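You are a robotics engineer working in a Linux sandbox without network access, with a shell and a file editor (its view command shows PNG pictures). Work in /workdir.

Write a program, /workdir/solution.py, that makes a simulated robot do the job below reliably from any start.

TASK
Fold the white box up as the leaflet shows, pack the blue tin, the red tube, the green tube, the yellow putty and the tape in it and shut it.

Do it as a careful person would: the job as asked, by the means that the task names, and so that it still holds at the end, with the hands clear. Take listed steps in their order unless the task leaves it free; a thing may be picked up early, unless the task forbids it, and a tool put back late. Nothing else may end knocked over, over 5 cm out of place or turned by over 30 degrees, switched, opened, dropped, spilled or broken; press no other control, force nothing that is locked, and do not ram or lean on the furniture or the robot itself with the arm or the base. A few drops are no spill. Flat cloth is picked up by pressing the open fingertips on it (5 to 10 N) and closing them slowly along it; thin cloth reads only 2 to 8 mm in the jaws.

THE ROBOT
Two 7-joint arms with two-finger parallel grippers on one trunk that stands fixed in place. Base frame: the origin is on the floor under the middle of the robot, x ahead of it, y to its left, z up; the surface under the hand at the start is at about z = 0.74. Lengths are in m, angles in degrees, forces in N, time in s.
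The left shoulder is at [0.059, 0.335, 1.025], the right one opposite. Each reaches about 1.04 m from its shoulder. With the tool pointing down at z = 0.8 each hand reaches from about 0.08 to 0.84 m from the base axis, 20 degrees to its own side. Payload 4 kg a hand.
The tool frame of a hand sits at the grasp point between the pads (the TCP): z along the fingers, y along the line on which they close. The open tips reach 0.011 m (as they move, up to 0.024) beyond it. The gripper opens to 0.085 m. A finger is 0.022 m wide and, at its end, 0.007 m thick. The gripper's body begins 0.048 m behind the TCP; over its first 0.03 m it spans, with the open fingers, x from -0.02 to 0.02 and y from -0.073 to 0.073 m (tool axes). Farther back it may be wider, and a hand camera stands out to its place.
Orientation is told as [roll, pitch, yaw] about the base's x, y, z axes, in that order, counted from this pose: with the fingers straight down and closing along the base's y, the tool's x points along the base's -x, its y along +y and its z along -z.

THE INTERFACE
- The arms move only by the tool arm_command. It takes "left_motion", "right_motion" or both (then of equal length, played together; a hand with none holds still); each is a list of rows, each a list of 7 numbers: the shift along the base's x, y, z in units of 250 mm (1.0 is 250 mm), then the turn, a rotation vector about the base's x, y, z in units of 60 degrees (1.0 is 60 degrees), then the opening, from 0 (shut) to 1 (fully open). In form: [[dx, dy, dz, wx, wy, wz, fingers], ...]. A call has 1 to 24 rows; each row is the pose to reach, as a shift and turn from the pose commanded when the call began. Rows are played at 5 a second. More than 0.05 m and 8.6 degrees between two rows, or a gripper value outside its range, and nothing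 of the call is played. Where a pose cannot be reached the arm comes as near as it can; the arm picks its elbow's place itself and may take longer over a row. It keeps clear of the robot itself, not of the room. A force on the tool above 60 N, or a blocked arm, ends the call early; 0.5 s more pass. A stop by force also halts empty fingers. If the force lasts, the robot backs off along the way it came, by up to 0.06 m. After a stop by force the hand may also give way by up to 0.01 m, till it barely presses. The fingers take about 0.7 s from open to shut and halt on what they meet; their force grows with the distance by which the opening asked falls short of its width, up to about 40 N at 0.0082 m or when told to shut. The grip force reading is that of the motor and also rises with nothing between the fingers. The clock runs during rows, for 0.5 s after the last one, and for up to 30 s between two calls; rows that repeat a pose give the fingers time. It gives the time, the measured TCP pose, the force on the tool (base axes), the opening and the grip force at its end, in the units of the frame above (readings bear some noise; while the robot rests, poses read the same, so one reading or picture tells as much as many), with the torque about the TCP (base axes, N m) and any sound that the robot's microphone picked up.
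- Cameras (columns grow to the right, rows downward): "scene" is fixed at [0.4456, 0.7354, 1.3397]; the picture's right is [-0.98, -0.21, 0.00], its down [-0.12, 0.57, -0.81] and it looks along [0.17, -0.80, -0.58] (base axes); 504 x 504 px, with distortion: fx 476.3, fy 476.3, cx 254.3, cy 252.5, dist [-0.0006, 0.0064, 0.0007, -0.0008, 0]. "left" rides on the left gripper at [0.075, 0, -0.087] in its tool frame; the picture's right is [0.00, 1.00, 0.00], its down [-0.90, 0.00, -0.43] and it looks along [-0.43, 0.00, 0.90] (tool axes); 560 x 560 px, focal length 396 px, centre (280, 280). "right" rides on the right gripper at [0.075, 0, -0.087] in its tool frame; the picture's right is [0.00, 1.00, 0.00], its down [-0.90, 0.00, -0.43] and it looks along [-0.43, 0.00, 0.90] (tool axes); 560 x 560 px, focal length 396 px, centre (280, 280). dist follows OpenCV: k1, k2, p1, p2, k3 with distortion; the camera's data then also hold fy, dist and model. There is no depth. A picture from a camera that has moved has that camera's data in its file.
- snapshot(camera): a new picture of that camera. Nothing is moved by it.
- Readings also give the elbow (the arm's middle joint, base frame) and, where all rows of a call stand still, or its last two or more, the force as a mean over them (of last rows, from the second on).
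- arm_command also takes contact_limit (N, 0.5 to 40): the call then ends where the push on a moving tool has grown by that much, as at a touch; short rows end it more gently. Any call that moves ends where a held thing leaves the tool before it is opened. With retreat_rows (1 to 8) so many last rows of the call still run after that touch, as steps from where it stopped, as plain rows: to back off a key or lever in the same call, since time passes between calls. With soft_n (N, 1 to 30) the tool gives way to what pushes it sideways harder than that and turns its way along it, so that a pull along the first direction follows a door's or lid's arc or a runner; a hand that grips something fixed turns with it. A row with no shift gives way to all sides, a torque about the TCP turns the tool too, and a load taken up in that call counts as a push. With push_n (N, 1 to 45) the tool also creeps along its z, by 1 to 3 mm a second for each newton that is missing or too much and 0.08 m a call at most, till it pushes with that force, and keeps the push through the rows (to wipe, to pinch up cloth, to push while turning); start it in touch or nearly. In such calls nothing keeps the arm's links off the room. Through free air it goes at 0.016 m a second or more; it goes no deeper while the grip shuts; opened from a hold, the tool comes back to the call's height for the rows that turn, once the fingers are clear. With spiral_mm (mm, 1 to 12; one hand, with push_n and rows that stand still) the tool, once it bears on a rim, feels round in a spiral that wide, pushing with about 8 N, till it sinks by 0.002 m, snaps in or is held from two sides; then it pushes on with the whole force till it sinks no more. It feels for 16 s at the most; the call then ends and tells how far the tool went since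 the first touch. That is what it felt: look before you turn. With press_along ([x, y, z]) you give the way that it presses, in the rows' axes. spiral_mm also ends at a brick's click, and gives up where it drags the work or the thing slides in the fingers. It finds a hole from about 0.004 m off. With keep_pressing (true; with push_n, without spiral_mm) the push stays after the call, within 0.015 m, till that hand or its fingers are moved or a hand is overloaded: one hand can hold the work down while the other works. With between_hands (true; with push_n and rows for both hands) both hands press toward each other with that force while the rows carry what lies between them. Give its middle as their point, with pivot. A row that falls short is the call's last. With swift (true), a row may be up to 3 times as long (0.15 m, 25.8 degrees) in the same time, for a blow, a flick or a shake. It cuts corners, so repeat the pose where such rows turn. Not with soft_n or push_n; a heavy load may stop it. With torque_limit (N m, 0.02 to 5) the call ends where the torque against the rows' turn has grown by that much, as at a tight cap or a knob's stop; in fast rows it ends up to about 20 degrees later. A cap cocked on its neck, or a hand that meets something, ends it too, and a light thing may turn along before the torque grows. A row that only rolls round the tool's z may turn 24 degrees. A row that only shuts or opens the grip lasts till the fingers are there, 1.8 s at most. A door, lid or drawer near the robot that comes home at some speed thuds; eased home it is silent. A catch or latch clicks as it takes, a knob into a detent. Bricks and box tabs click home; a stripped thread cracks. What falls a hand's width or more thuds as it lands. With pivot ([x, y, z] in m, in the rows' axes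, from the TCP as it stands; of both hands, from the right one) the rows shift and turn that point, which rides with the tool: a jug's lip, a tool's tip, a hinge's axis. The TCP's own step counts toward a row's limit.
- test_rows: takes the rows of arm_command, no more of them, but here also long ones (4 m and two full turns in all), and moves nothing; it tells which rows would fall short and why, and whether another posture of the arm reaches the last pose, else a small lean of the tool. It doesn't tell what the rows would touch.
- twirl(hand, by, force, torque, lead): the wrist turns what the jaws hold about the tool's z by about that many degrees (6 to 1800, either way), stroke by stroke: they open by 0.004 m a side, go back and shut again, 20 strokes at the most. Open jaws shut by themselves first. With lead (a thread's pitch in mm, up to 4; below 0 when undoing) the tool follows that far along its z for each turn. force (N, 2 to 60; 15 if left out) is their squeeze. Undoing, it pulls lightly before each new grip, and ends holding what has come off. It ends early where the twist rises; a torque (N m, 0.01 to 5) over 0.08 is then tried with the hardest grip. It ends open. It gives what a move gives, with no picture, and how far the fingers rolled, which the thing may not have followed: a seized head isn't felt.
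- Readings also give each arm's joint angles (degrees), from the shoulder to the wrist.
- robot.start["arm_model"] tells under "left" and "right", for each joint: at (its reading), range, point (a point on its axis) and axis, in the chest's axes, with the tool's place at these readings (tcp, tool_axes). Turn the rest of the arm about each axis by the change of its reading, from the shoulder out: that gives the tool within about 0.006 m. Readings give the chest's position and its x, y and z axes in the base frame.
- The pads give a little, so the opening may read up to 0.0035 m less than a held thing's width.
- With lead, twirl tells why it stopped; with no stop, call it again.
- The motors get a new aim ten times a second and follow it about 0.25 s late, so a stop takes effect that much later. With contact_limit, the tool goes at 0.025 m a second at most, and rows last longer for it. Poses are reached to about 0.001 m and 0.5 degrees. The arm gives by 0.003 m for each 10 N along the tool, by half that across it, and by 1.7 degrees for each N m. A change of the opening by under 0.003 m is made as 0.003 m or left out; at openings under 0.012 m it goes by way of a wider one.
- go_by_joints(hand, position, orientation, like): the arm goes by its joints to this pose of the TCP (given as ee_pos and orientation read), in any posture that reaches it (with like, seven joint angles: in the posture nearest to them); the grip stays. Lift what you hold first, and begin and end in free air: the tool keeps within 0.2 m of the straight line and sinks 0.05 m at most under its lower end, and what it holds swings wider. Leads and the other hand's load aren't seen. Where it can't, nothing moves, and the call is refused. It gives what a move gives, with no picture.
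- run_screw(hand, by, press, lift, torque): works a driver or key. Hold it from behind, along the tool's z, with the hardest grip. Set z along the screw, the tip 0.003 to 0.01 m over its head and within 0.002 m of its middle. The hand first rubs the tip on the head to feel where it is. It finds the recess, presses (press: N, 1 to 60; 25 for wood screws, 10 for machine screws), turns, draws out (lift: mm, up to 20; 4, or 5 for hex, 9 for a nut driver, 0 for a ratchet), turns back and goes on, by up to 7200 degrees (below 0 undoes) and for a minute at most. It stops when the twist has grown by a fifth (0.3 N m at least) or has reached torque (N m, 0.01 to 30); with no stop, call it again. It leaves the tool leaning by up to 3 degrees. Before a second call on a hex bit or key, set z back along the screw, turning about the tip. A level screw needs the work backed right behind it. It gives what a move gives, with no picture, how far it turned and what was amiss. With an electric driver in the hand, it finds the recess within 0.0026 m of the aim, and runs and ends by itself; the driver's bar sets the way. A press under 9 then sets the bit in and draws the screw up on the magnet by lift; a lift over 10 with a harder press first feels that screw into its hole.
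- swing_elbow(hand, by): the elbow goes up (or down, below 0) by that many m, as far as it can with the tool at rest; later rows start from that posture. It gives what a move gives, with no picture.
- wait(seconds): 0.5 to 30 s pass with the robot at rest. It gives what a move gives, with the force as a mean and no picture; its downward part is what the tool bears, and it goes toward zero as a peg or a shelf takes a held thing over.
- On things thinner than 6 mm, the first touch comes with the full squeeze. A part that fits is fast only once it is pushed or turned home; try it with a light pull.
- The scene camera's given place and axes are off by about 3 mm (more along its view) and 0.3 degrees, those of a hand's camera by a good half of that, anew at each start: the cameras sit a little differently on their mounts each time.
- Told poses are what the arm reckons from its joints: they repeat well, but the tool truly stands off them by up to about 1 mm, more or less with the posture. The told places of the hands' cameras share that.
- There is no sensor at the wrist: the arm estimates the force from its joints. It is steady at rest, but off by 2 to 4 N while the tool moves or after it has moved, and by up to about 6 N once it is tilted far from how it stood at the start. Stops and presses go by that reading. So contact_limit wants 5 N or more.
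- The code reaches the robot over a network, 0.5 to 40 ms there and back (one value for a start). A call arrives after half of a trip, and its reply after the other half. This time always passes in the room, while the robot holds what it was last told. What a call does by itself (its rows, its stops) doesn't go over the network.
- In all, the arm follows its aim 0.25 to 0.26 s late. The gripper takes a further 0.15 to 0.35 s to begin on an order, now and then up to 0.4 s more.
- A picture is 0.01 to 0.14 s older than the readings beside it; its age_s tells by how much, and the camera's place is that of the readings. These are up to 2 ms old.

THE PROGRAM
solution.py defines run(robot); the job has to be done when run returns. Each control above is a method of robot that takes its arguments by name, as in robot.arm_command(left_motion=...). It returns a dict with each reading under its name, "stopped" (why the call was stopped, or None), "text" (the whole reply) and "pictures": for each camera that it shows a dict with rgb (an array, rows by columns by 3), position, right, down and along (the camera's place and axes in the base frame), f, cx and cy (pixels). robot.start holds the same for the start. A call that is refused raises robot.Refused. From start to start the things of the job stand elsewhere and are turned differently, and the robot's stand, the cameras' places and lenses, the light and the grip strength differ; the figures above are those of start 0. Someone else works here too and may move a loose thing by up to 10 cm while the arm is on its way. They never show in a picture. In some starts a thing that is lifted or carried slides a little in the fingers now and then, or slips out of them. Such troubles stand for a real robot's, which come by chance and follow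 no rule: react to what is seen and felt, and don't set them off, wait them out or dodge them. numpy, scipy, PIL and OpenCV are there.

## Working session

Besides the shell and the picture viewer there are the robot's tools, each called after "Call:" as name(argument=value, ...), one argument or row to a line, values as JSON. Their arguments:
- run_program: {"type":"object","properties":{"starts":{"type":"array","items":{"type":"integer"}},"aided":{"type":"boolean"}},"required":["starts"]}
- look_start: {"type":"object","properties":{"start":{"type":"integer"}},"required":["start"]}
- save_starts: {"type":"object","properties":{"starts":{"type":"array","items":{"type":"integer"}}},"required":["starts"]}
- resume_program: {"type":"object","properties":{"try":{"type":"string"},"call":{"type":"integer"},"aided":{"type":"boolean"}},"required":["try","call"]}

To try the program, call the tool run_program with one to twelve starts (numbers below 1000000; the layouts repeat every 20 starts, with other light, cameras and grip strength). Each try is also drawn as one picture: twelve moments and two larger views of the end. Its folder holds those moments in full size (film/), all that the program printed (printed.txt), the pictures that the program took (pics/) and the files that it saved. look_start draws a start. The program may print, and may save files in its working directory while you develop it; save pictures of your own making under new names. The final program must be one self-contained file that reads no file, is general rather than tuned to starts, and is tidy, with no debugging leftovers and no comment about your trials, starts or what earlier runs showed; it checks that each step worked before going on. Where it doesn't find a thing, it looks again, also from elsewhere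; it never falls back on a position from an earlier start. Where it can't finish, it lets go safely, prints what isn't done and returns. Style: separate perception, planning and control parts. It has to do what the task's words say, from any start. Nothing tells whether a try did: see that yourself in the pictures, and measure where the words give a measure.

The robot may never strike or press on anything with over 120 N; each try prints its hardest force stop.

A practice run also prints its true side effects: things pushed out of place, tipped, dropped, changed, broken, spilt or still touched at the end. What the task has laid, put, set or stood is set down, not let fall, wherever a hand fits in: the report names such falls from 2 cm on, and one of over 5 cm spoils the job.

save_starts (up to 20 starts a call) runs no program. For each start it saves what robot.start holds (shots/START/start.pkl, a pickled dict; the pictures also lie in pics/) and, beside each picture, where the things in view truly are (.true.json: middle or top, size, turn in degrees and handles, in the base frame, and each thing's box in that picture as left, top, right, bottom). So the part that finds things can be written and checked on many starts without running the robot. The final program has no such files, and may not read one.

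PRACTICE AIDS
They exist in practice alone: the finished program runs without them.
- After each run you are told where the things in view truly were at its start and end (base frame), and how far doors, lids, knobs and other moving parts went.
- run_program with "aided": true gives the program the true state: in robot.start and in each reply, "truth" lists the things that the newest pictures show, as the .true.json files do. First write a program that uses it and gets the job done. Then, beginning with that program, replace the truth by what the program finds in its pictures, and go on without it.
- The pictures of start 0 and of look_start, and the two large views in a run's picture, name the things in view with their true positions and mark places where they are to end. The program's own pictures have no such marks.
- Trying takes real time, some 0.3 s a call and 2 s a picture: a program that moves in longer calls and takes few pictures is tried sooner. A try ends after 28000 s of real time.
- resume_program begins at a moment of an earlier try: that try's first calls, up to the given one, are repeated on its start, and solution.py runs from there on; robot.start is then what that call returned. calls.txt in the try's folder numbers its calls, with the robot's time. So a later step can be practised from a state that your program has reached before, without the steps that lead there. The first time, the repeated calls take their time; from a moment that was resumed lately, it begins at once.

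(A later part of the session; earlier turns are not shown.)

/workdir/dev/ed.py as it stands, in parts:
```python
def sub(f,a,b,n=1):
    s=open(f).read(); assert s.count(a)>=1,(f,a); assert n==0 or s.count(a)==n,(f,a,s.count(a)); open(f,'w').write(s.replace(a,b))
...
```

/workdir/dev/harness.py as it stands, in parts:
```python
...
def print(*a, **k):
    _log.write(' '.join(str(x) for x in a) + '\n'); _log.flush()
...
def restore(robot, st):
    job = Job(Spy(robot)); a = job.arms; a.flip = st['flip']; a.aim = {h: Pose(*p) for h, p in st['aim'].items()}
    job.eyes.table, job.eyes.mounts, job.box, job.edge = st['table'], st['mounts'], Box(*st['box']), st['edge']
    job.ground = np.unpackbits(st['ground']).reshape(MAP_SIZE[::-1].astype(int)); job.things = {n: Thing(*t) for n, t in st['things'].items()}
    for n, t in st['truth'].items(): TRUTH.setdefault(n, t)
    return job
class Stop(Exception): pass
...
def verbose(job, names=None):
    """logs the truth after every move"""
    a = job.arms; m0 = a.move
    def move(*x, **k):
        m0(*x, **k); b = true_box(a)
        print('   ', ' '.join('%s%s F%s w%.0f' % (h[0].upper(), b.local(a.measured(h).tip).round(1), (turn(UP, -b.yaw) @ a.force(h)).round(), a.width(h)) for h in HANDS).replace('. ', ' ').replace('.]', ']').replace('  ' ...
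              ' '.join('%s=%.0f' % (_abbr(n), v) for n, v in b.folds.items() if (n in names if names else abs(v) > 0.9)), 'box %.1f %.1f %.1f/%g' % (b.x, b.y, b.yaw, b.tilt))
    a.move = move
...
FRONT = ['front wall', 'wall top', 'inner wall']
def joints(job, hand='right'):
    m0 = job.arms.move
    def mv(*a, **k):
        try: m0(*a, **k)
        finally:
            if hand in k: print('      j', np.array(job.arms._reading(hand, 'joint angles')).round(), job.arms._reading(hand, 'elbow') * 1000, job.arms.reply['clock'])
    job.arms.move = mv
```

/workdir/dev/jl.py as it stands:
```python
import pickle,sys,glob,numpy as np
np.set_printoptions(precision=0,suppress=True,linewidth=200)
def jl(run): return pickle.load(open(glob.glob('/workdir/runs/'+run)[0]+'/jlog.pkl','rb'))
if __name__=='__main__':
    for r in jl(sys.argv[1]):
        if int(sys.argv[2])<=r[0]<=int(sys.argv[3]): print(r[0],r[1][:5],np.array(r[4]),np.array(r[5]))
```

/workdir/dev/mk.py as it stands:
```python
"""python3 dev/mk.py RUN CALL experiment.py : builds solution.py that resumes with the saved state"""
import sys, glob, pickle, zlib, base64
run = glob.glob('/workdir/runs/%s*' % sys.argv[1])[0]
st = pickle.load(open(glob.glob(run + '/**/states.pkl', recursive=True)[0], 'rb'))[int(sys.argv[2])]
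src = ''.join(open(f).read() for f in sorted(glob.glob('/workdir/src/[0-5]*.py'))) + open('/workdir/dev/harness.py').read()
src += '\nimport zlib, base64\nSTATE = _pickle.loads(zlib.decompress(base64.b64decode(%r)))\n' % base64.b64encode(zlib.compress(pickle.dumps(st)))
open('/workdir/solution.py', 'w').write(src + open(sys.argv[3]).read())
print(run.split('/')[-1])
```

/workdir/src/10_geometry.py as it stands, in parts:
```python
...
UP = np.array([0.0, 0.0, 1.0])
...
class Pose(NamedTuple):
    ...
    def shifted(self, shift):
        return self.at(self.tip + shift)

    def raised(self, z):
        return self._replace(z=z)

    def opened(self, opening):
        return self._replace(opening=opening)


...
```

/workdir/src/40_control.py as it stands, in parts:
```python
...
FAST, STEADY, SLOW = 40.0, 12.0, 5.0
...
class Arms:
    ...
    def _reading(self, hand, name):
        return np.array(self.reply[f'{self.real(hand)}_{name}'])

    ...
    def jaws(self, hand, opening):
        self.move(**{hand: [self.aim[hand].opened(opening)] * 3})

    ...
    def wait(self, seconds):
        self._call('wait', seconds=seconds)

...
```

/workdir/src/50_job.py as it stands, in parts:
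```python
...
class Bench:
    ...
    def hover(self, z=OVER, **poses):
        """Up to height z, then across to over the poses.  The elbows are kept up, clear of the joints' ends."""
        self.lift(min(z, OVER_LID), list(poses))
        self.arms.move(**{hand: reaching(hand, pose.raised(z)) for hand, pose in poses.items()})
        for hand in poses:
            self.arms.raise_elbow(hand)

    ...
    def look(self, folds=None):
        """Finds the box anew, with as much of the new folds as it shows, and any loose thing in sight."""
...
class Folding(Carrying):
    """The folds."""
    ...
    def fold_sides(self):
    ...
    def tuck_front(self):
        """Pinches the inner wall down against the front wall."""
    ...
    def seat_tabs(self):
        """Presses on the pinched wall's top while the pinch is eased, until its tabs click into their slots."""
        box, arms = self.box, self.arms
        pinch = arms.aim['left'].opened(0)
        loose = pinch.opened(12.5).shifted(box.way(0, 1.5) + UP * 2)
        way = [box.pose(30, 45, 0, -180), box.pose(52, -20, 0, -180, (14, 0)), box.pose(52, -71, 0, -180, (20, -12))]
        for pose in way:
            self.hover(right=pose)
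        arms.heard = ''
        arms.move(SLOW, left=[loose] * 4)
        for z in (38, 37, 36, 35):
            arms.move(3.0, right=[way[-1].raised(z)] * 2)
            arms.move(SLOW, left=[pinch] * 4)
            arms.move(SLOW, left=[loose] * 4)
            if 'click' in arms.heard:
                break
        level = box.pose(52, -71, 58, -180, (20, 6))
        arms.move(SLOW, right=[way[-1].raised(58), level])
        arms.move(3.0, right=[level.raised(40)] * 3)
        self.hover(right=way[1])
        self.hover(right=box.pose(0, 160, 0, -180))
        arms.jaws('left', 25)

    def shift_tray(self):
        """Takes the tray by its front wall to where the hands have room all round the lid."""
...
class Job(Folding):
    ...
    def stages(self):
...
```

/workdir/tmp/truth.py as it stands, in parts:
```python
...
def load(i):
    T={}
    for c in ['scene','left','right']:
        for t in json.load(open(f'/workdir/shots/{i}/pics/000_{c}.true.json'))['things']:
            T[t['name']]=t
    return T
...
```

```bash
cd /workdir; for r in "052_start107 362 378" "049_start18 399 412" "049_start8 379 394"; do echo $r; python3 dev/jl.py $r; done; ls runs/052_start115/pics | grep scene
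```

```text
052_start107 362 378
362 arm_c [ 27.  62.  14.  56. -20.  85. -13.] [ 12.  52.  -8.  97. -48.  38.  26.]
363 arm_c [ 26.  62.  14.  56. -20.  84. -12.] [ 12.  52.  -8.  97. -48.  38.  26.]
364 arm_c [ 26.  63.  14.  57. -20.  84. -12.] [ 14.  44.  -4.  96. -45.  46.  17.]
365 arm_c [ 26.  63.  14.  57. -20.  84. -12.] [ 49.  41.  20.  90. -16.  52. -22.]
366 swing [ 26.  63.  14.  57. -20.  84. -12.] [ 42.  40.   8.  89.  -7.  51. -30.]
367 arm_c [ 26.  63.  14.  57. -20.  84. -12.] [ 61.  38.  17.  97.   0.  37. -48.]
368 swing [ 26.  63.  14.  57. -20.  84. -12.] [ 61.  38.  17.  97.   0.  36. -48.]
369 arm_c [ 26.  63.  14.  57. -20.  84. -12.] [ 79.  51.  33.  80.  -2.  52. -54.]
370 swing [ 26.  63.  14.  57. -20.  84. -12.] [ 69.  48.  16.  80.  15.  54. -67.]
371 arm_c [ 26.  62.  14.  56. -20.  84. -12.] [ 69.  48.  16.  80.  15.  54. -66.]
372 arm_c [ 26.  62.  14.  57. -20.  84. -12.] [ 69.  50.  16.  80.  15.  51. -67.]
373 arm_c [ 26.  62.  14.  57. -20.  84. -12.] [ 69.  50.  16.  80.  15.  52. -67.]
374 arm_c [ 26.  62.  14.  57. -20.  84. -12.] [ 69.  50.  16.  80.  15.  51. -68.]
375 arm_c [ 26.  62.  14.  57. -20.  84. -12.] [ 62.  40.  11. 100.  13.  24. -64.]
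376 arm_c [ 26.  62.  14.  57. -20.  84. -12.] [ 62.  41.  11. 100.  12.  23. -64.]
377 arm_c [ 26.  62.  14.  57. -20.  84. -12.] [ 62.  38.  11.  99.  12.  27. -63.]
378 arm_c [ 26.  62.  14.  57. -20.  84. -12.] [ 55.  38.   7.  97.  10.  37. -56.]
049_start18 399 412
399 arm_c [ 27.  62.  14.  56. -20.  85. -13.] [ 10.  52. -10.  98. -48.  36.  26.]
400 arm_c [ 27.  62.  14.  57. -20.  84. -12.] [ 10.  52. -10.  98. -48.  36.  26.]
401 arm_c [ 27.  62.  14.  57. -20.  84. -12.] [ 14.  43.  -5.  97. -44.  45.  17.]
402 arm_c [ 27.  62.  14.  57. -20.  84. -12.] [ 48.  40.  19.  91. -16.  52. -23.]
403 swing [ 27.  62.  14.  57. -20.  84. -12.] [ 39.  40.   4.  90.  -4.  50. -33.]
404 arm_c [ 27.  62.  14.  57. -20.  84. -12.] [ 59.  38.  13.  98.   4.  36. -52.]
405 swing [ 27.  62.  14.  57. -20.  84. -12.] [ 59.  38.  13.  98.   4.  36. -52.]
406 arm_c [ 27.  62.  14.  57. -20.  84. -12.] [ 78.  50.  32.  82.  -1.  52. -55.]
407 swing [ 27.  62.  14.  57. -20.  84. -12.] [ 69.  47.  13.  81.  17.  54. -69.]
408 arm_c [ 27.  62.  14.  57. -20.  84. -13.] [ 69.  47.  14.  81.  17.  54. -68.]
409 arm_c [ 27.  62.  14.  57. -20.  83. -12.] [ 68.  49.  14.  81.  17.  51. -69.]
410 arm_c [ 27.  62.  14.  57. -20.  83. -12.] [ 68.  49.  14.  81.  17.  51. -70.]
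411 arm_c [ 27.  62.  14.  57. -20.  83. -12.] [ 68.  49.  14.  81.  17.  51. -70.]
412 arm_c [ 27.  62.  14.  57. -20.  84. -12.] [ 68.  47.  13.  81.  17.  54. -68.]
049_start8 379 394
379 arm_c [ 28.  59.  17.  62. -25.  80.  -9.] [ 12.  51.  -7.  98. -50.  38.  28.]
380 arm_c [ 29.  63.  18.  55. -23.  86. -12.] [ 12.  51.  -7.  98. -50.  38.  28.]
381 arm_c [ 29.  63.  20.  56. -24.  85. -11.] [ 11.  51.  -7.  98. -50.  38.  28.]
382 arm_c [ 29.  63.  20.  56. -24.  85. -11.] [ 11.  51.  -7.  98. -50.  38.  28.]
383 arm_c [ 29.  63.  20.  56. -24.  85. -11.] [ 14.  43.  -4.  97. -45.  46.  18.]
384 arm_c [ 29.  63.  20.  56. -24.  85. -11.] [ 48.  41.  20.  91. -16.  52. -22.]
385 swing [ 29.  63.  20.  56. -24.  85. -11.] [ 41.  40.   8.  91.  -7.  50. -29.]
386 arm_c [ 29.  63.  20.  56. -24.  85. -11.] [ 61.  38.  17.  98.   0.  36. -48.]
387 swing [ 29.  63.  20.  56. -24.  85. -11.] [ 61.  38.  17.  98.   0.  36. -48.]
388 arm_c [ 29.  63.  20.  56. -24.  85. -11.] [ 93.  63.  68.  83. -38.  60. -27.]
389 swing [ 29.  63.  20.  56. -24.  85. -11.] [ 83.  52.  42.  83. -11.  52. -47.]
390 arm_c [ 29.  63.  20.  56. -24.  85. -11.] [ 83.  52.  42.  83. -11.  52. -47.]
391 arm_c [ 29.  63.  20.  56. -24.  85. -11.] [ 82.  54.  41.  83. -11.  50. -48.]
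392 arm_c [ 29.  63.  20.  56. -24.  85. -10.] [ 82.  54.  41.  83. -11.  50. -48.]
393 arm_c [ 29.  63.  20.  56. -24.  85. -10.] [ 82.  54.  41.  83. -11.  49. -48.]
394 arm_c [ 29.  63.  19.  56. -24.  85. -11.] [ 83.  52.  42.  83. -10.  52. -48.]
000_scene.json
000_scene.png
417_scene.json
417_scene.png
450_scene.json
450_scene.png
484_scene.json
484_scene.png
```

```bash
cd /workdir; cat dev/e1.py; cat dev/ed.py
```

```text
def run(robot):
    job = restore(robot, STATE); s0 = job.seat_tabs; m0 = job.arms.move
    def seat(): verbose(job, FRONT); s0(); job.arms.move = m0
    job.seat_tabs = seat
    job.tuck_front(); job.look(job.stages()[7].folds); job.shift_tray(); job.arms.wait(30); job.arms.jaws('left', 80)
def sub(f,a,b,n=1):
    s=open(f).read(); assert s.count(a)>=1,(f,a); assert n==0 or s.count(a)==n,(f,a,s.count(a)); open(f,'w').write(s.replace(a,b))
J,P,C,V,G,H,HEAD='src/50_job.py','src/30_planning.py','src/40_control.py','src/20_perception.py','src/10_geometry.py','dev/harness.py','src/00_head.py'
```

```bash
cd /workdir; cat > dev/e1.py <<'EOF'

def seat_tabs(self, lean=(20, 3), v=-71):
    box, arms = self.box, self.arms
    pinch = arms.aim['left'].opened(0)
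    loose = pinch.opened(12.5).shifted(box.way(0, 1.5) + UP * 2)
    way = [box.pose(30, 45, 0, -180), box.pose(52, -20, 0, -180, (14, 0)), box.pose(52, v, 0, -180, lean)]
    for pose in way:
        self.hover(right=pose)
    print(arms._reading('right', 'joint angles'))
    verbose(self, FRONT)
    arms.heard = ''
    arms.move(SLOW, left=[loose] * 4)
    for z in (38, 37, 36, 35):
        arms.move(3.0, right=[way[-1].raised(z)] * 2)
        arms.move(SLOW, left=[pinch] * 4)
        arms.move(SLOW, left=[loose] * 4)
        if 'click' in arms.heard:
            break
    self.hover(right=way[1])
    self.hover(right=box.pose(0, 160, 0, -180))
    arms.jaws('left', 25)
Folding.seat_tabs = seat_tabs
def run(robot):
    job = restore(robot, STATE)
    job.tuck_front(); job.look(job.stages()[7].folds); job.shift_tray(); job.arms.wait(30); job.arms.jaws('left', 80)
EOF
python3 dev/mk.py 052_start115 350 dev/e1.py
```

```text
052_start115
```

Call:
resume_program(
  try="052_start115",
  call=350,
  aided=true,
)

```text
start 115: the program ran to its end; ended at 770 s after 54 calls; force stops 0; side effects: none; picture: runs/053_start115/film.png
truly, at the start (base frame, m): white box middle [0.675, 0.008, 0.741], turned 143.0 degrees; blue tin middle [0.672, 0.226, 0.749], turned 132.0 degrees; white box inside top [0.674, 0.007, 0.742], turned 143.0 degrees; red tube middle [0.556, 0.215, 0.748], turned -19.0 degrees; green tube middle [0.544, -0.317, 0.748], turned 8.0 degrees; yellow putty middle [0.646, -0.398, 0.748], turned -97.0 degrees; tape middle [0.739, -0.224, 0.749], turned -85.0 degrees; white box lid flap middle [0.502, -0.22, 0.741], turned to 0.0 degrees (shut 90.0, open 0.0); white box left lid wing middle [0.632, -0.208, 0.741],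 turned to 0.0 degrees (shut 90.0, open 0.0); easel upright middle [0.577, -0.565, 0.748], turned -90.0 degrees; white box lid middle [0.557, -0.148, 0.741], turned to 0.0 degrees (shut 90.0, open 0.0); easel upright middle [0.577, -0.617, 0.748], turned -90.0 degrees; white box right side middle [0.591, 0.072, 0.741], turned to -0.0 degrees (shut 90.0, open 0.0); white box right back ear middle [0.531, -0.007, 0.741], turned to 0.0 degrees (shut 90.0, open 0.0); white box left back ear middle [0.699, -0.134, 0.741], turned to 0.0 degrees (shut 90.0, open 0.0); white box right front ear middle [0.652, 0.153, 0.741], turned to -0.0 degrees (shut 90.0, open 0.0)
truly, at the end (base frame, m): white box middle [0.506, 0.085, 0.741], turned -180.0 degrees; blue tin middle [0.673, 0.256, 0.749], turned 180.0 degrees; white box inside top [0.506, 0.083, 0.743], turned -180.0 degrees; red tube middle [0.675, -0.296, 0.748], turned -1.0 degrees; green tube middle [0.544, -0.357, 0.748], turned 0.0 degrees; yellow putty middle [0.646, -0.398, 0.748], turned -97.0 degrees; tape middle [0.739, -0.224, 0.749], turned -85.0 degrees; white box wall top middle [0.506, 0.158, 0.79], turned to 86.3 degrees (shut 90.0, open 0.0); white box right back ear middle [0.451, 0.009, 0.766], turned to 83.0 degrees (shut 90.0, open 0.0); white box left back ear middle [0.562, 0.009, 0.766], turned to 82.1 degrees (shut 90.0, open 0.0); white box right side middle [0.425, 0.085, 0.766], turned to 89.2 degrees (shut 90.0, open 0.0); white box left side middle [0.588, 0.085, 0.766], turned to 89.2 degrees (shut 90.0, open 0.0); white box inner wall middle [0.506, 0.155, 0.766], turned to 92.8 degrees (shut 90.0, open 0.0); white box front wall middle [0.506, 0.161, 0.766], turned to 89.4 degrees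 (shut 90.0, open 0.0); white box left front ear middle [0.558, 0.158, 0.766], turned to 89.6 degrees (shut 90.0, open 0.0); white box lid middle [0.507, -0.111, 0.741], turned to 0.0 degrees (shut 90.0, open 0.0)
truly, parts that move: white box lid flap turns from 90 (shut) to 0 (open) degrees: 0 at the start, 0 to 54.1 on the way, 17.2 at the end; white box left lid wing turns from 90 (shut) to 0 (open) degrees: 0 at the start, 0 to 52.3 on the way, 22.4 at the end; white box lid turns from 90 (shut) to 0 (open) degrees: 0 at the start, -0.9 to 2.9 on the way, 0 at the end; white box right side turns from 90 (shut) to 0 (open) degrees: -0 at the start, -0 to 142.7 on the way, 89.2 at the end; white box right back ear turns from 90 (shut) to 0 (open) degrees: 0 at the start, -14.4 to 140.8 on the way, 83 at the end; white box left back ear turns from 90 (shut) to 0 (open) degrees: 0 at the start, -14.7 to 139.7 on the way, 82.1 at the end; white box right front ear turns from 90 (shut) to 0 (open) degrees: -0 at the start, -14.4 to 142.7 on the way, 89.6 at the end; white box right lid wing turns from 90 (shut) to 0 (open) degrees: 0 at the start, 0 to 62.8 on the way, 33.9 at the end
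```

```bash
cd /workdir; cut -c1-200 $(ls -d runs/* | tail -1)/log.txt
```

```text
== tuck_front call 0
[ 62.7  38.6  11.9  98.2  13.5  30.  -64.3]
    L[-39.7 -70.6 22.2] F[1 2 3] w13 R[ 54.5 -69.6 73.9] F[0 0 1] w0 FRONT=90 TOP=52 INNER=119 box 502.5 12.3 180.2/0
    L[-40.1 -72.3 21.1] F[-0 -2 0] w14 R[ 53.8 -72.3 55.2] F[ 7 7 32] w0 FRONT=89 TOP=74 INNER=99 box 503.0 13.0 181.0/3
    L[-40.5 -73.4 20.4] F[-0 -2 2] w8 R[ 53.7 -71.4 55.2] F[ 6 7 33] w0 FRONT=90 TOP=74 INNER=106 box 503.0 12.0 181.0/1
   !! heard: click, click
    L[-40.1 -73.7 20.5] F[-1 -3 -2] w13 R[ 53.4 -73.4 53.8] F[ 6 5 31] w0 FRONT=90 TOP=90 INNER=91 box 502.0 12.0 180.0/4
    L[-39.4 -71.8 21.4] F[-0 0 -1] w12 R[ 54.2 -69.6 73.5] F[-1 2 0] w0 FRONT=89 TOP=88 INNER=91 box 502.0 11.8 180.0/0
    L[-39.4 -71.8 21.4] F[ 0 -0 -0] w12 R[ 53.9 -19.5 74 ] F[ 2 -1 0] w0 FRONT=89 TOP=88 INNER=91 box 502.0 11.8 180.0/0
    L[-39.6 -71.7 21.2] F[0 0 0] w12 R[ -2.2 160.5 73.9] F[0 2 0] w0 FRONT=89 TOP=88 INNER=91 box 502.0 11.9 180.0/0
    L[-39.5 -71.6 21 ] F[0 0 0] w25 R[ -2.3 160.3 74 ] F[-0 1 1] w0 FRONT=89 TOP=88 INNER=91 box 502.0 11.9 180.0/0
    L[-39.6 -72.2 74.1] F[ 1 2 -1] w25 R[ -2.3 160.3 74 ] F[0 1 1] w0 FRONT=89 TOP=88 INNER=91 box 502.0 11.9 180.0/0
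    L[-40.5 -72 168.9] F[-1 1 -0] w25 R[ -1.8 160.2 169.1] F[-0 -0 -1] w0 FRONT=89 TOP=88 INNER=91 box 502.0 11.9 180.0/0
    L[ 0.8 3.4 259.1] F[-1 0 0] w85 R[-28 193.5 258.7] F[-1 2 1] w85 FRONT=89 TOP=88 INNER=91 box 502.0 11.9 180.0/0
  look true 103 12 180.1/0 err [ 1.6  0.4 -0.4] FRONT=89 TOP=88 INNER=91 NS=89 NFE=90 FS=89 FFE=90 t=720
== shift_tray call 39
    L[-44.5 -72.3 74.3] F[0 0 0] w25 R[-27.4 193 258.7] F[-1 2 1] w85 FRONT=89 TOP=88 INNER=91 box 502.0 11.7 180.1/0
    L[-43.9 -72.9 22.7] F[1 1 1] w8 R[-28.4 193.1 258.5] F[-1 2 1] w85 FRONT=90 TOP=88 INNER=93 box 501.8 11.8 179.9/0
    L[-44 -72.8 22.9] F[ 0 1 -0] w8 R[-22.7 266.2 258.5] F[-1 2 0] w85 FRONT=90 TOP=88 INNER=93 box 506.3 84.7 180.2/0
    L[-44.3 -72.4 22.9] F[ 0 1 -0] w25 R[-22.4 266.4 258.5] F[-1 2 1] w85 FRONT=89 TOP=86 INNER=93 box 506.1 84.9 180.3/0
    L[-44.2 -72.6 73.9] F[ 1 1 -0] w25 R[-22.4 266.4 258.5] F[-1 2 0] w85 FRONT=89 TOP=86 INNER=93 box 506.1 84.9 180.3/0
    L[-44 -72.7 169 ] F[ 1 2 -1] w25 R[-22.4 266.3 258.5] F[-1 2 1] w85 FRONT=89 TOP=86 INNER=93 box 506.1 84.9 180.3/0
    L[ -1.4 20 259 ] F[-0 -0 0] w85 R[-25.8 209.6 257.9] F[2 2 1] w85 FRONT=89 TOP=86 INNER=93 box 506.1 84.9 180.3/0
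  look true 107 85 180.3/0 err [ 1.9  0.5 -0.4]  t=738
    L[ -1.5 19.8 258.8] F[ 0 -0 1] w80 R[-25.9 209.9 258.2] F[2 2 1] w85 FRONT=89 TOP=86 INNER=93 box 506.1 84.9 180.3/0
```

```bash
cd /workdir; python3 - <<'EOF'
exec(open('dev/ed.py').read())
sub(J, """        way = [box.pose(30, 45, 0, -180), box.pose(52, -20, 0, -180, (14, 0)), box.pose(52, -71, 0, -180, (20, -12))]
        for pose in way:
            self.hover(right=pose)
        arms.heard = ''
        arms.move(SLOW, left=[loose] * 4)
        for z in (38, 37, 36, 35):
            arms.move(3.0, right=[way[-1].raised(z)] * 2)
            arms.move(SLOW, left=[pinch] * 4)
            arms.move(SLOW, left=[loose] * 4)
            if 'click' in arms.heard:
                break
        level = box.pose(52, -71, 58, -180, (20, 6))
        arms.move(SLOW, right=[way[-1].raised(58), level])
        arms.move(3.0, right=[level.raised(40)] * 3)
        self.hover(right=way[1])
        self.hover(right=box.pose(0, 160, 0, -180))
        arms.jaws('left', 25)
""", """        way = [box.pose(30, 45, 0, -180), box.pose(52, -20, 0, -180, (14, 0)), box.pose(52, -71, 0, -180, (20, 3))]
        try:
            for pose in way:
                self.hover(right=pose)
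            arms.heard = ''
            arms.move(SLOW, left=[loose] * 4)
            for z in (38, 37, 36, 35):
                arms.move(3.0, right=[way[-1].raised(z)] * 2)
                arms.move(SLOW, left=[pinch] * 4)
                arms.move(SLOW, left=[loose] * 4)
                if 'click' in arms.heard:
                    break
        finally:
            self.hover(right=way[1])
            self.hover(right=box.pose(0, 160, 0, -180))
            arms.jaws('left', 70)
""")
EOF
grep -n -B2 -A3 "leant" runs/052_start110/log.txt | cut -c1-300; grep -n "== fold_sides\|== fold_ears" runs/052_start110/log.txt
```

```text
17-  look true 92 19 180.8/0 err [-0.5 -0.8  0.3] INNER~16 t=320
18-== fold_sides call 202
19:   !! the right forearm leant on something, up to 13 N
20-  look true 94 17 181.4/0 err [-0.3 -0.5  0. ] NS=86 NFE=-7 NBE=-7 FS=86 FFE=-8 FBE=-8 t=445
21-== fold_ears call 243
22-  look true 95 18 181.4/0 err [-0.1 -0.5  0. ] NS=82 NFE=85 NBE=83 FS=82 FFE=83 FBE=82 t=571
18:== fold_sides call 202
21:== fold_ears call 243
```

```bash
cd /workdir; grep -n -A22 "def seat_tabs" src/50_job.py; python3 dev/jl.py 052_start110 202 243; sed -n 203,243p runs/052_start110/calls.txt | cut -c1-100 | tr '\n' ';'
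```

```text
363:    def seat_tabs(self):
364-        """Presses on the pinched wall's top while the pinch is eased, until its tabs click into their slots."""
365-        box, arms = self.box, self.arms
366-        pinch = arms.aim['left'].opened(0)
367-        loose = pinch.opened(12.5).shifted(box.way(0, 1.5) + UP * 2)
368-        way = [box.pose(30, 45, 0, -180), box.pose(52, -20, 0, -180, (14, 0)), box.pose(52, -71, 0, -180, (20, 3))]
369-        try:
370-            for pose in way:
371-                self.hover(right=pose)
372-            arms.heard = ''
373-            arms.move(SLOW, left=[loose] * 4)
374-            for z in (38, 37, 36, 35):
375-                arms.move(3.0, right=[way[-1].raised(z)] * 2)
376-                arms.move(SLOW, left=[pinch] * 4)
377-                arms.move(SLOW, left=[loose] * 4)
378-                if 'click' in arms.heard:
379-                    break
380-        finally:
381-            self.hover(right=way[1])
382-            self.hover(right=box.pose(0, 160, 0, -180))
383-            arms.jaws('left', 70)
384-
385-    def shift_tray(self):
203 arm_c [ 20.  38.  -7. 102. -20.  56. -14.] [ 38.  19. -22. 134.  15.  29. -71.]
204 swing [ 20.  38.  -7. 102. -20.  56. -14.] [ 38.  19. -22. 134.  15.  29. -71.]
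205 swing [ 20.  38.  -7. 102. -20.  56. -14.] [ 38.  19. -22. 134.  15.  29. -71.]
206 arm_c [ 20.  38.  -7. 102. -20.  56. -14.] [ 38.  19. -22. 134.  15.  29. -71.]
207 swing [ 20.  38.  -7. 102. -20.  56. -14.] [ 38.  19. -22. 134.  15.  29. -71.]
208 arm_c [ 20.  45.  -7. 104. -21.  48. -11.] [ 38.  19. -22. 134.  15.  29. -71.]
209 arm_c [ 20.  46.  -8. 104. -21.  47. -10.] [ 38.  19. -22. 134.  15.  29. -71.]
210 arm_c [ 20.  46.  -8. 104. -21.  47. -10.] [ 60.  26. -17. 121.  23.  34. -93.]
211 swing [ 20.  46.  -8. 104. -21.  47. -10.] [ 60.  26. -17. 121.  23.  34. -93.]
212 arm_c [ 20.  46.  -8. 104. -21.  47. -10.] [  76.   25.   -6.  124.   31.   32. -107.]
213 swing [ 20.  46.  -8. 104. -21.  47. -10.] [  76.   25.   -5.  124.   31.   32. -107.]
214 arm_c [ 20.  46.  -8. 104. -21.  47. -10.] [  88.   26.    4.  126.   36.   32. -115.]
215 swing [ 20.  46.  -8. 104. -21.  47. -10.] [  89.   26.    4.  126.   36.   32. -115.]
216 arm_c [ 20.  46.  -8. 104. -21.  47. -10.] [  84.   35.    2.  128.   54.   23. -133.]
217 arm_c [ 20.  46.  -8. 104. -21.  47. -10.] [  74.   35.    2.  125.   54.   22. -122.]
218 wait [ 20.  46.  -8. 104. -21.  46. -10.] [  74.   35.    2.  125.   54.   22. -122.]
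219 arm_c [ 20.  46.  -8. 104. -21.  46. -10.] [  80.   33.    0.  126.   51.   26. -125.]
220 arm_c [ 20.  46.  -8. 104. -21.  46. -10.] [  76.   26.   -5.  124.   43.   33. -117.]
221 arm_c [ 20.  38.  -7. 102. -20.  56. -14.] [  76.   26.   -5.  124.   43.   33. -117.]
222 arm_c [ 12.  26. -20. 129. -35.  17.   1.] [ -4.  27. -44. 133.  19.  19. -52.]
223 swing [ 12.  26. -20. 129. -35.  17.   1.] [ -4.  27. -44. 133.  19.  19. -52.]
224 swing [ 12.  26. -20. 129. -35.  17.   1.] [ 10.  22. -24. 133. -12.  19. -20.]
225 arm_c [ 12.  26. -20. 129. -35.  17.   1.] [ 10.  22. -24. 133. -12.  19. -20.]
226 swing [ 12.  26. -20. 129. -35.  17.   1.] [ 10.  22. -24. 133. -12.  19. -20.]
227 arm_c [  7.  40. -29. 132. -36.   1.   7.] [ 10.  22. -24. 133. -12.  19. -20.]
228 arm_c [  6.  42. -31. 132. -36.  -1.   7.] [ 10.  22. -24. 133. -12.  19. -20.]
229 arm_c [  6.  42. -31. 132. -36.  -1.   7.] [ 12.  42. -18.  92. -10.  46. -17.]
230 swing [  6.  42. -31. 132. -36.  -1.   7.] [ 19.  40.  -6.  93. -20.  47.  -8.]
231 arm_c [  5.  42. -31. 132. -36.  -1.   7.] [ 20.  44.  -8.  98. -22.  38.  -8.]
232 arm_c [  6.  42. -31. 132. -36.  -1.   7.] [ 21.  40. -11. 109. -24.  30.  -7.]
233 wait [  5.  42. -31. 132. -36.  -1.   7.] [ 21.  40. -11. 109. -24.  30.  -7.]
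234 arm_c [  5.  42. -31. 132. -36.  -1.   7.] [ 21.  42.  -7. 100. -24.  38.  -7.]
235 arm_c [  5.  42. -31. 132. -36.  -1.   7.] [ 22.  38.  -6.  99. -22.  43.  -9.]
236 arm_c [ 14.  26. -19. 129. -37.  18.   4.] [ 22.  38.  -6.  99. -22.  43.  -9.]
237 arm_c [ 18.  12. -11. 122. -28.  38. -10.] [ 23.  30.  -5.  93. -20.  57. -15.]
238 arm_c [ 43.  12.  -5.  98.   4.  68. -51.] [ 31.   9.   0. 101.  -0.  70. -30.]
239 swing [ 43.  12.  -5.  98.   4.  68. -51.] [ 31.   9.   0. 101.  -0.  70. -30.]
240 swing [ 43.  12.  -5.  98.   4.  68. -51.] [ 31.   9.   0. 101.  -0.  70. -30.]
241 wait [ 43.  12.  -5.  98.   4.  68. -51.] [ 31.   9.   0. 101.  -0.  70. -30.]
203 323.5 s arm_command;204 324.4 s swing_elbow;205 325.2 s swing_elbow;206 325.9 s arm_command;207 326.7 s swing_elbow;208 328.5 s arm_command;209 330.1 s arm_command;210 331.3 s arm_command;211 332.2 s swing_elbow;212 333.1 s arm_command;213 333.9 s swing_elbow;214 334.7 s arm_command;215 335.5 s swing_elbow;216 340.3 s arm_command;217 344.5 s arm_command;218 375.0 s wait;219 378.0 s arm_command;220 379.5 s arm_command;221 381.4 s arm_command;222 383.4 s arm_command;223 384.2 s swing_elbow;224 386.3 s swing_elbow;225 387.0 s arm_command;226 387.9 s swing_elbow;227 389.6 s arm_command;228 391.2 s arm_command;229 392.9 s arm_command;230 394.1 s swing_elbow;231 397.9 s arm_command;232 401.6 s arm_command;233 432.1 s wait;234 435.1 s arm_command;235 436.6 s arm_command;236 438.6 s arm_command;237 440.5 s arm_command;238 442.2 s arm_command;239 443.0 s swing_elbow;240 443.9 s swing_elbow;241 444.9 s wait;242 444.9 s snapshot;243 445.0 s snapshot;
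```

```bash
cd /workdir; grep -l "leant" runs/*/log.txt; cat > dev/e1.py <<'EOF'

def run(robot):
    job = restore(robot, STATE); verbose(job, ['near side']); joints(job, 'right')
    job.fold_sides()
EOF
python3 dev/mk.py 052_start110 202 dev/e1.py
```

```text
runs/016_start9/log.txt
runs/052_start110/log.txt
052_start110
```

Call:
resume_program(
  try="052_start110",
  call=202,
  aided=true,
)

```text
start 110: the program ran to its end; ended at 437 s after 34 calls; force stops 0; side effects: kit box is still touched; picture: runs/054_start110/film.png
truly, at the start (base frame, m): white box middle [0.415, 0.078, 0.741], turned 145.0 degrees; blue tin middle [0.456, 0.4, 0.749], turned -79.0 degrees; white box inside top [0.414, 0.077, 0.742], turned 145.0 degrees; red tube middle [0.348, 0.34, 0.748], turned -34.0 degrees; green tube middle [0.409, -0.335, 0.748], turned 5.0 degrees; yellow putty middle [0.593, -0.205, 0.748], turned 117.0 degrees; tape middle [0.616, -0.332, 0.749], turned 129.0 degrees; white box inner wall middle [0.505, 0.203, 0.741], turned to -0.0 degrees (shut 90.0, open 0.0); white box wall top middle [0.489, 0.182, 0.741], turned to -0.0 degrees (shut 90.0, open 0.0); white box right front ear middle [0.389, 0.222, 0.741], turned to -0.0 degrees (shut 90.0, open 0.0); white box front wall middle [0.473, 0.16, 0.741], turned to -0.0 degrees (shut 90.0, open 0.0); white box left lid wing middle [0.378, -0.139, 0.741], turned to 0.0 degrees (shut 90.0, open 0.0); white box right side middle [0.329, 0.139, 0.741], turned to 0.0 degrees (shut 90.0, open 0.0); white box left front ear middle [0.56, 0.1, 0.741], turned to -0.0 degrees (shut 90.0, open 0.0); frame thumb nut middle [0.448, 0.48, 0.746], turned -90.0 degrees; frame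 thumb nut middle [0.502, 0.48, 0.746], turned -90.0 degrees
truly, at the end (base frame, m): white box middle [0.342, 0.017, 0.741], turned -179.0 degrees; blue tin middle [0.456, 0.4, 0.749], turned -79.0 degrees; white box inside top [0.342, 0.016, 0.742], turned -179.0 degrees; red tube middle [0.348, 0.34, 0.748], turned -34.0 degrees; white box front wall middle [0.341, 0.118, 0.741], turned to 0.1 degrees (shut 90.0, open 0.0); white box wall top middle [0.341, 0.145, 0.741], turned to -1.3 degrees (shut 90.0, open 0.0); white box left side middle [0.425, 0.019, 0.766], turned to 86.6 degrees (shut 90.0, open 0.0); white box right side middle [0.259, 0.016, 0.766], turned to 85.9 degrees (shut 90.0, open 0.0); white box left back ear middle [0.431, -0.08, 0.765], turned to -9.6 degrees (shut 90.0, open 0.0); white box right front ear middle [0.254, 0.118, 0.765], turned to -7.9 degrees (shut 90.0, open 0.0); white box inner wall middle [0.34, 0.171, 0.747], turned to 15.8 degrees (shut 90.0, open 0.0); white box left front ear middle [0.429, 0.12, 0.765], turned to -9.6 degrees (shut 90.0, open 0.0); white box back wall middle [0.344, -0.082, 0.741], turned to 0.1 degrees (shut 90.0, open 0.0); white box right back ear middle [0.257, -0.083, 0.765], turned to -7.8 degrees (shut 90.0, open 0.0); white box left lid wing middle [0.44, -0.18, 0.748], turned to 22.7 degrees (shut 90.0, open 0.0); white box lid middle [0.345, -0.178, 0.741], turned to -0.1 degrees (shut 90.0, open 0.0)
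truly, parts that move: white box inner wall turns from 90 (shut) to 0 (open) degrees: -0 at the start, -0 to 39.8 on the way, 15.8 at the end; white box wall top turns from 90 (shut) to 0 (open) degrees: -0 at the start, -3 to 14.2 on the way, -1.3 at the end; white box right front ear turns from 90 (shut) to 0 (open) degrees: -0 at the start, -19.1 to 7.8 on the way, -7.9 at the end; white box front wall turns from 90 (shut) to 0 (open) degrees: -0 at the start, -1.7 to 3.9 on the way, 0.1 at the end; white box left lid wing turns from 90 (shut) to 0 (open) degrees: 0 at the start, 0 to 53.2 on the way, 22.7 at the end; white box right side turns from 90 (shut) to 0 (open) degrees: 0 at the start, 0 to 144.1 on the way, 85.9 at the end; white box left front ear turns from 90 (shut) to 0 (open) degrees: -0 at the start, -21.7 to 7.5 on the way, -9.6 at the end; white box left back ear turns from 90 (shut) to 0 (open) degrees: 0 at the start, -21.7 to 1.3 on the way, -9.6 at the end
```

```bash
cd /workdir; cut -c1-200 $(ls -d runs/* | tail -1)/log.txt
```

```text
== fold_sides call 0
    L[-11.4 -49.6 75.1] F[-1 -0 3] w0 R[128.5 121.5 75.7] F[-1 0 2] w0 NS=1 box 341.3 18.6 180.7/0
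      j [ 38.  19. -22. 134.  15.  29. -70.] [ 169.8 -252.1 1423.1] 322.6
    L[-11.4 -49.6 75.1] F[-0 -0 3] w0 R[128.7 121.6 75.6] F[-1 0 2] w0 NS=1 box 341.3 18.6 180.7/0
    L[-10.9 -48.9 10.9] F[-1 0 5] w0 R[129.2 121.3 75.6] F[-1 0 2] w0 NS=1 box 341.4 18.6 180.8/0
    L[-11.4 -49.2 6.2] F[ 2 -3 23] w0 R[129.3 121.2 75.6] F[-1 0 2] w0 NS=1 box 341.4 18.5 180.8/0
    L[-11.4 -49.2 6.1] F[ 3 -4 28] w0 R[129.3 121.2 75.6] F[-1 0 2] w0 NS=1 box 341.4 18.5 180.8/0
    L[-11.5 -49.1 6.1] F[ 3 -4 28] w0 R[147.2 10.8 75.2] F[-1 1 0] w0 NS=1 box 341.5 18.5 180.9/0
      j [ 60.  26. -17. 121.  23.  34. -93.] [ 155.1 -176.1 1404.9] 331.1
    L[-11.5 -49.2 6.1] F[ 3 -4 28] w0 R[146.6 10.6 75.5] F[-0 1 2] w0 NS=1 box 341.5 18.4 180.9/0
      j [  76.   25.   -5.  124.   31.   32. -107.] [ 107.  -161.  1407.2] 332.9
    L[-11.4 -49.4 6.1] F[ 3 -4 28] w0 R[146.9 11.5 75.1] F[-1 1 1] w0 NS=1 box 341.6 18.2 180.7/0
      j [  89.   26.    4.  126.   36.   32. -116.] [  68.9 -147.9 1403.9] 334.4
    L[-11.3 -49.2 6 ] F[ 2 -3 27] w0 R[61.6 9.4 21.6] F[5 1 6] w0 NS=143 box 342.2 17.7 181.0/0
      j [  74.   35.    2.  124.   53.   22. -121.] [ 134.  -100.  1368.8] 344.3
    L[-11.1 -49.1 6.2] F[ 1 -2 27] w0 R[107.7 9.5 33.2] F[-2 -0 0] w0 NS=86 box 343.3 17.4 181.1/0
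      j [  79.   32.    0.  126.   50.   26. -125.] [ 106.8 -109.1 1380.2] 377.9
    L[-11.2 -49.2 6.2] F[ 1 -2 26] w0 R[107.4 9.1 75.6] F[-1 -1 1] w0 NS=86 box 343.3 17.3 181.1/0
      j [  75.   26.   -5.  124.   43.   33. -116.] [ 112.9 -151.1 1402. ] 379.5
    L[ -9.9 -49.8 76.1] F[ 1 -1 1] w0 R[106.8 9.6 75.2] F[-1 -1 1] w0 NS=86 box 342.7 17.9 181.1/0
    L[ 6.7 -40.2 75.7] F[-1 2 2] w0 R[ 42.3 120.3 75.2] F[-0 -1 1] w0 NS=86 box 342.6 18.0 181.0/0
      j [ -4.  27. -44. 133.  19.  19. -52.] [ 247.  -349.  1402.1] 384.2
    L[ 6.7 -40.2 75.6] F[-1 2 2] w0 R[ 42.3 120.1 75.2] F[-2 -1 1] w0 NS=86 box 342.6 18.0 181.0/0
    L[ 7 -39.8 7.8] F[-1 0 5] w0 R[ 42.2 120.1 75.2] F[-2 -1 1] w0 NS=86 box 342.6 17.9 181.0/0
    L[ 7.1 -39.8 2.5] F[ 2 -2 23] w0 R[ 42.6 120 75.2] F[-2 -1 1] w0 NS=86 box 342.8 17.8 180.9/0
    L[ 7.1 -39.8 2.5] F[ 2 -1 23] w0 R[-140.9 53.9 74.5] F[-2 -1 1] w0 NS=86 box 342.8 17.8 180.9/0
      j [ 12.  42. -18.  92. -10.  46. -17.] [ 337.  -278.7 1337.9] 393.6
    L[ 7.3 -39.9 2.5] F[ 1 -1 23] w0 R[-60.8 39.2 26.5] F[-8 -0 7] w0 NS=86 box 343.0 17.7 180.9/0
      j [ 22.  40. -10. 109. -25.  30.  -6.] [ 312.9 -236.  1348. ] 402.4
    L[ 6.9 -39.7 2.5] F[ 2 -1 23] w0 R[-106.6 39.7 37 ] F[-1 -0 1] w0 NS=86 box 342.3 17.6 180.7/0
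      j [ 21.  42.  -8. 100. -22.  38.  -8.] [ 325.  -235.1 1337.9] 435.9
    L[ 6.9 -39.8 2.5] F[ 2 -1 23] w0 R[-105.8 38.8 75.1] F[-1 -1 0] w0 NS=86 box 342.3 17.5 180.7/0
      j [ 21.  38.  -7.  99. -22.  43. -10.] [ 301.8 -241.  1356.9] 437.2
```

```bash
cd /workdir; ls runs/054_start110/film; grep -n -B3 -A3 "leant" runs/016_start9/log.txt | cut -c1-250; python3 - <<'EOF'
import pickle,numpy as np
s=pickle.load(open('/workdir/shots/9/start.pkl','rb'))
print([k for k in s]); print(s['text'][:3000])
print(s['arm_model']['right'])
EOF
```

```text
00_0s.png
01_29s.png
02_56s.png
03_79s.png
04_97s.png
05_124s.png
06_148s.png
07_183s.png
08_218s.png
09_277s.png
10_328s.png
11_437s.png
1-               L[-15 -31 20] F[ 0 -0 -1] R[-14 199 20] F[-0 1 -3]  box 348.6 59.7 180.1/0 t=19
2-hold           L[140 50 29] F[-0 1 0] R[-99 126 -11] F[ 3 3 17]  box 348.6 59.7 180.1/0 t=27
3:   !! the left forearm leant on something, up to 29 N / stops so far: 1 / stopped in row 5 (left hand): the arm was blocked (forearm on the robot's body); the commanded pose is now the measured one
['stopped', 'text', 'clock', 'left_ee_pos', 'left_orientation', 'left_contact_force', 'left_torque', 'left_width', 'left_grasp_force', 'left_joint angles', 'left_elbow', 'right_ee_pos', 'right_orientation', 'right_contact_force', 'right_torque', 'right_width', 'right_grasp_force', 'right_joint angles', 'right_elbow', 'chest position', 'chest axes', 'pictures', 'arm_model']
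clock: 0.0
left_ee_pos: [0.5002, 0.212, 1.052]
left_orientation: [0.0, -0.1, -0.1]
left_contact_force: [0.0, 0.0, 0.0]
left_torque: [0.0, 0.0, 0.0]
left_width: 0.0853
left_grasp_force: 0.1
left_joint angles: [-3.7, 22.9, -28.2, 79.5, 10.8, 80.1, 155.7]
left_elbow: [0.2201, 0.346, 1.414]
right_ee_pos: [0.5095, -0.1894, 1.0242]
right_orientation: [0.0, 0.0, 0.0]
right_contact_force: [0.0, 0.0, 0.0]
right_torque: [0.0, 0.0, 0.0]
right_width: 0.0853
right_grasp_force: 0.0
right_joint angles: [-12.9, 31.7, -51.2, 79.7, 24.6, 80.1, 141.8]
right_elbow: [0.2699, -0.3861, 1.385]
chest position: [-0.0, 0.0002, 1.0248]
chest axes: [[1.0, 0.0, 0.0], [0.0, 1.0, 0.0], [0.0, 0.0, 1.0]]
{'at': [-12.88, 31.71, -51.15, 79.72, 24.57, 80.08, 141.82], 'range': [[-175.0, 175.0], [-126.0, 126.0], [-175.0, 175.0], [2.0, 145.0], [-175.0, 175.0], [-117.0, 117.0], [-175.0, 175.0]], 'point': [[0.06, -0.33, -0.1284], [0.0588, -0.3352, 0.0], [0.1652, -0.3661, 0.179], [0.2698, -0.3859, 0.3605], [0.4279, -0.2542, 0.3272], [0.5098, -0.1895, 0.3089], [0.5097, -0.1894, 0.1414]], 'axis': [[0.0, 0.0, 1.0], [0.223, 0.9748, 0.0], [-0.5124, 0.1172, -0.8507], [-0.506, 0.7592, 0.4094], [-0.7741, -0.609, 0.1726], [-0.6183, 0.7859, -0.0001], [0.0002, 0.0003, 1.0]], 'slides': [False, False, False, False, False, False, False], 'tcp': [0.5096, -0.1894, -0.0006], 'tool_axes': [[-1.0, -0.0002, 0.0002], [-0.0002, 1.0, -0.0003], [-0.0002, -0.0003, -1.0]]}
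```

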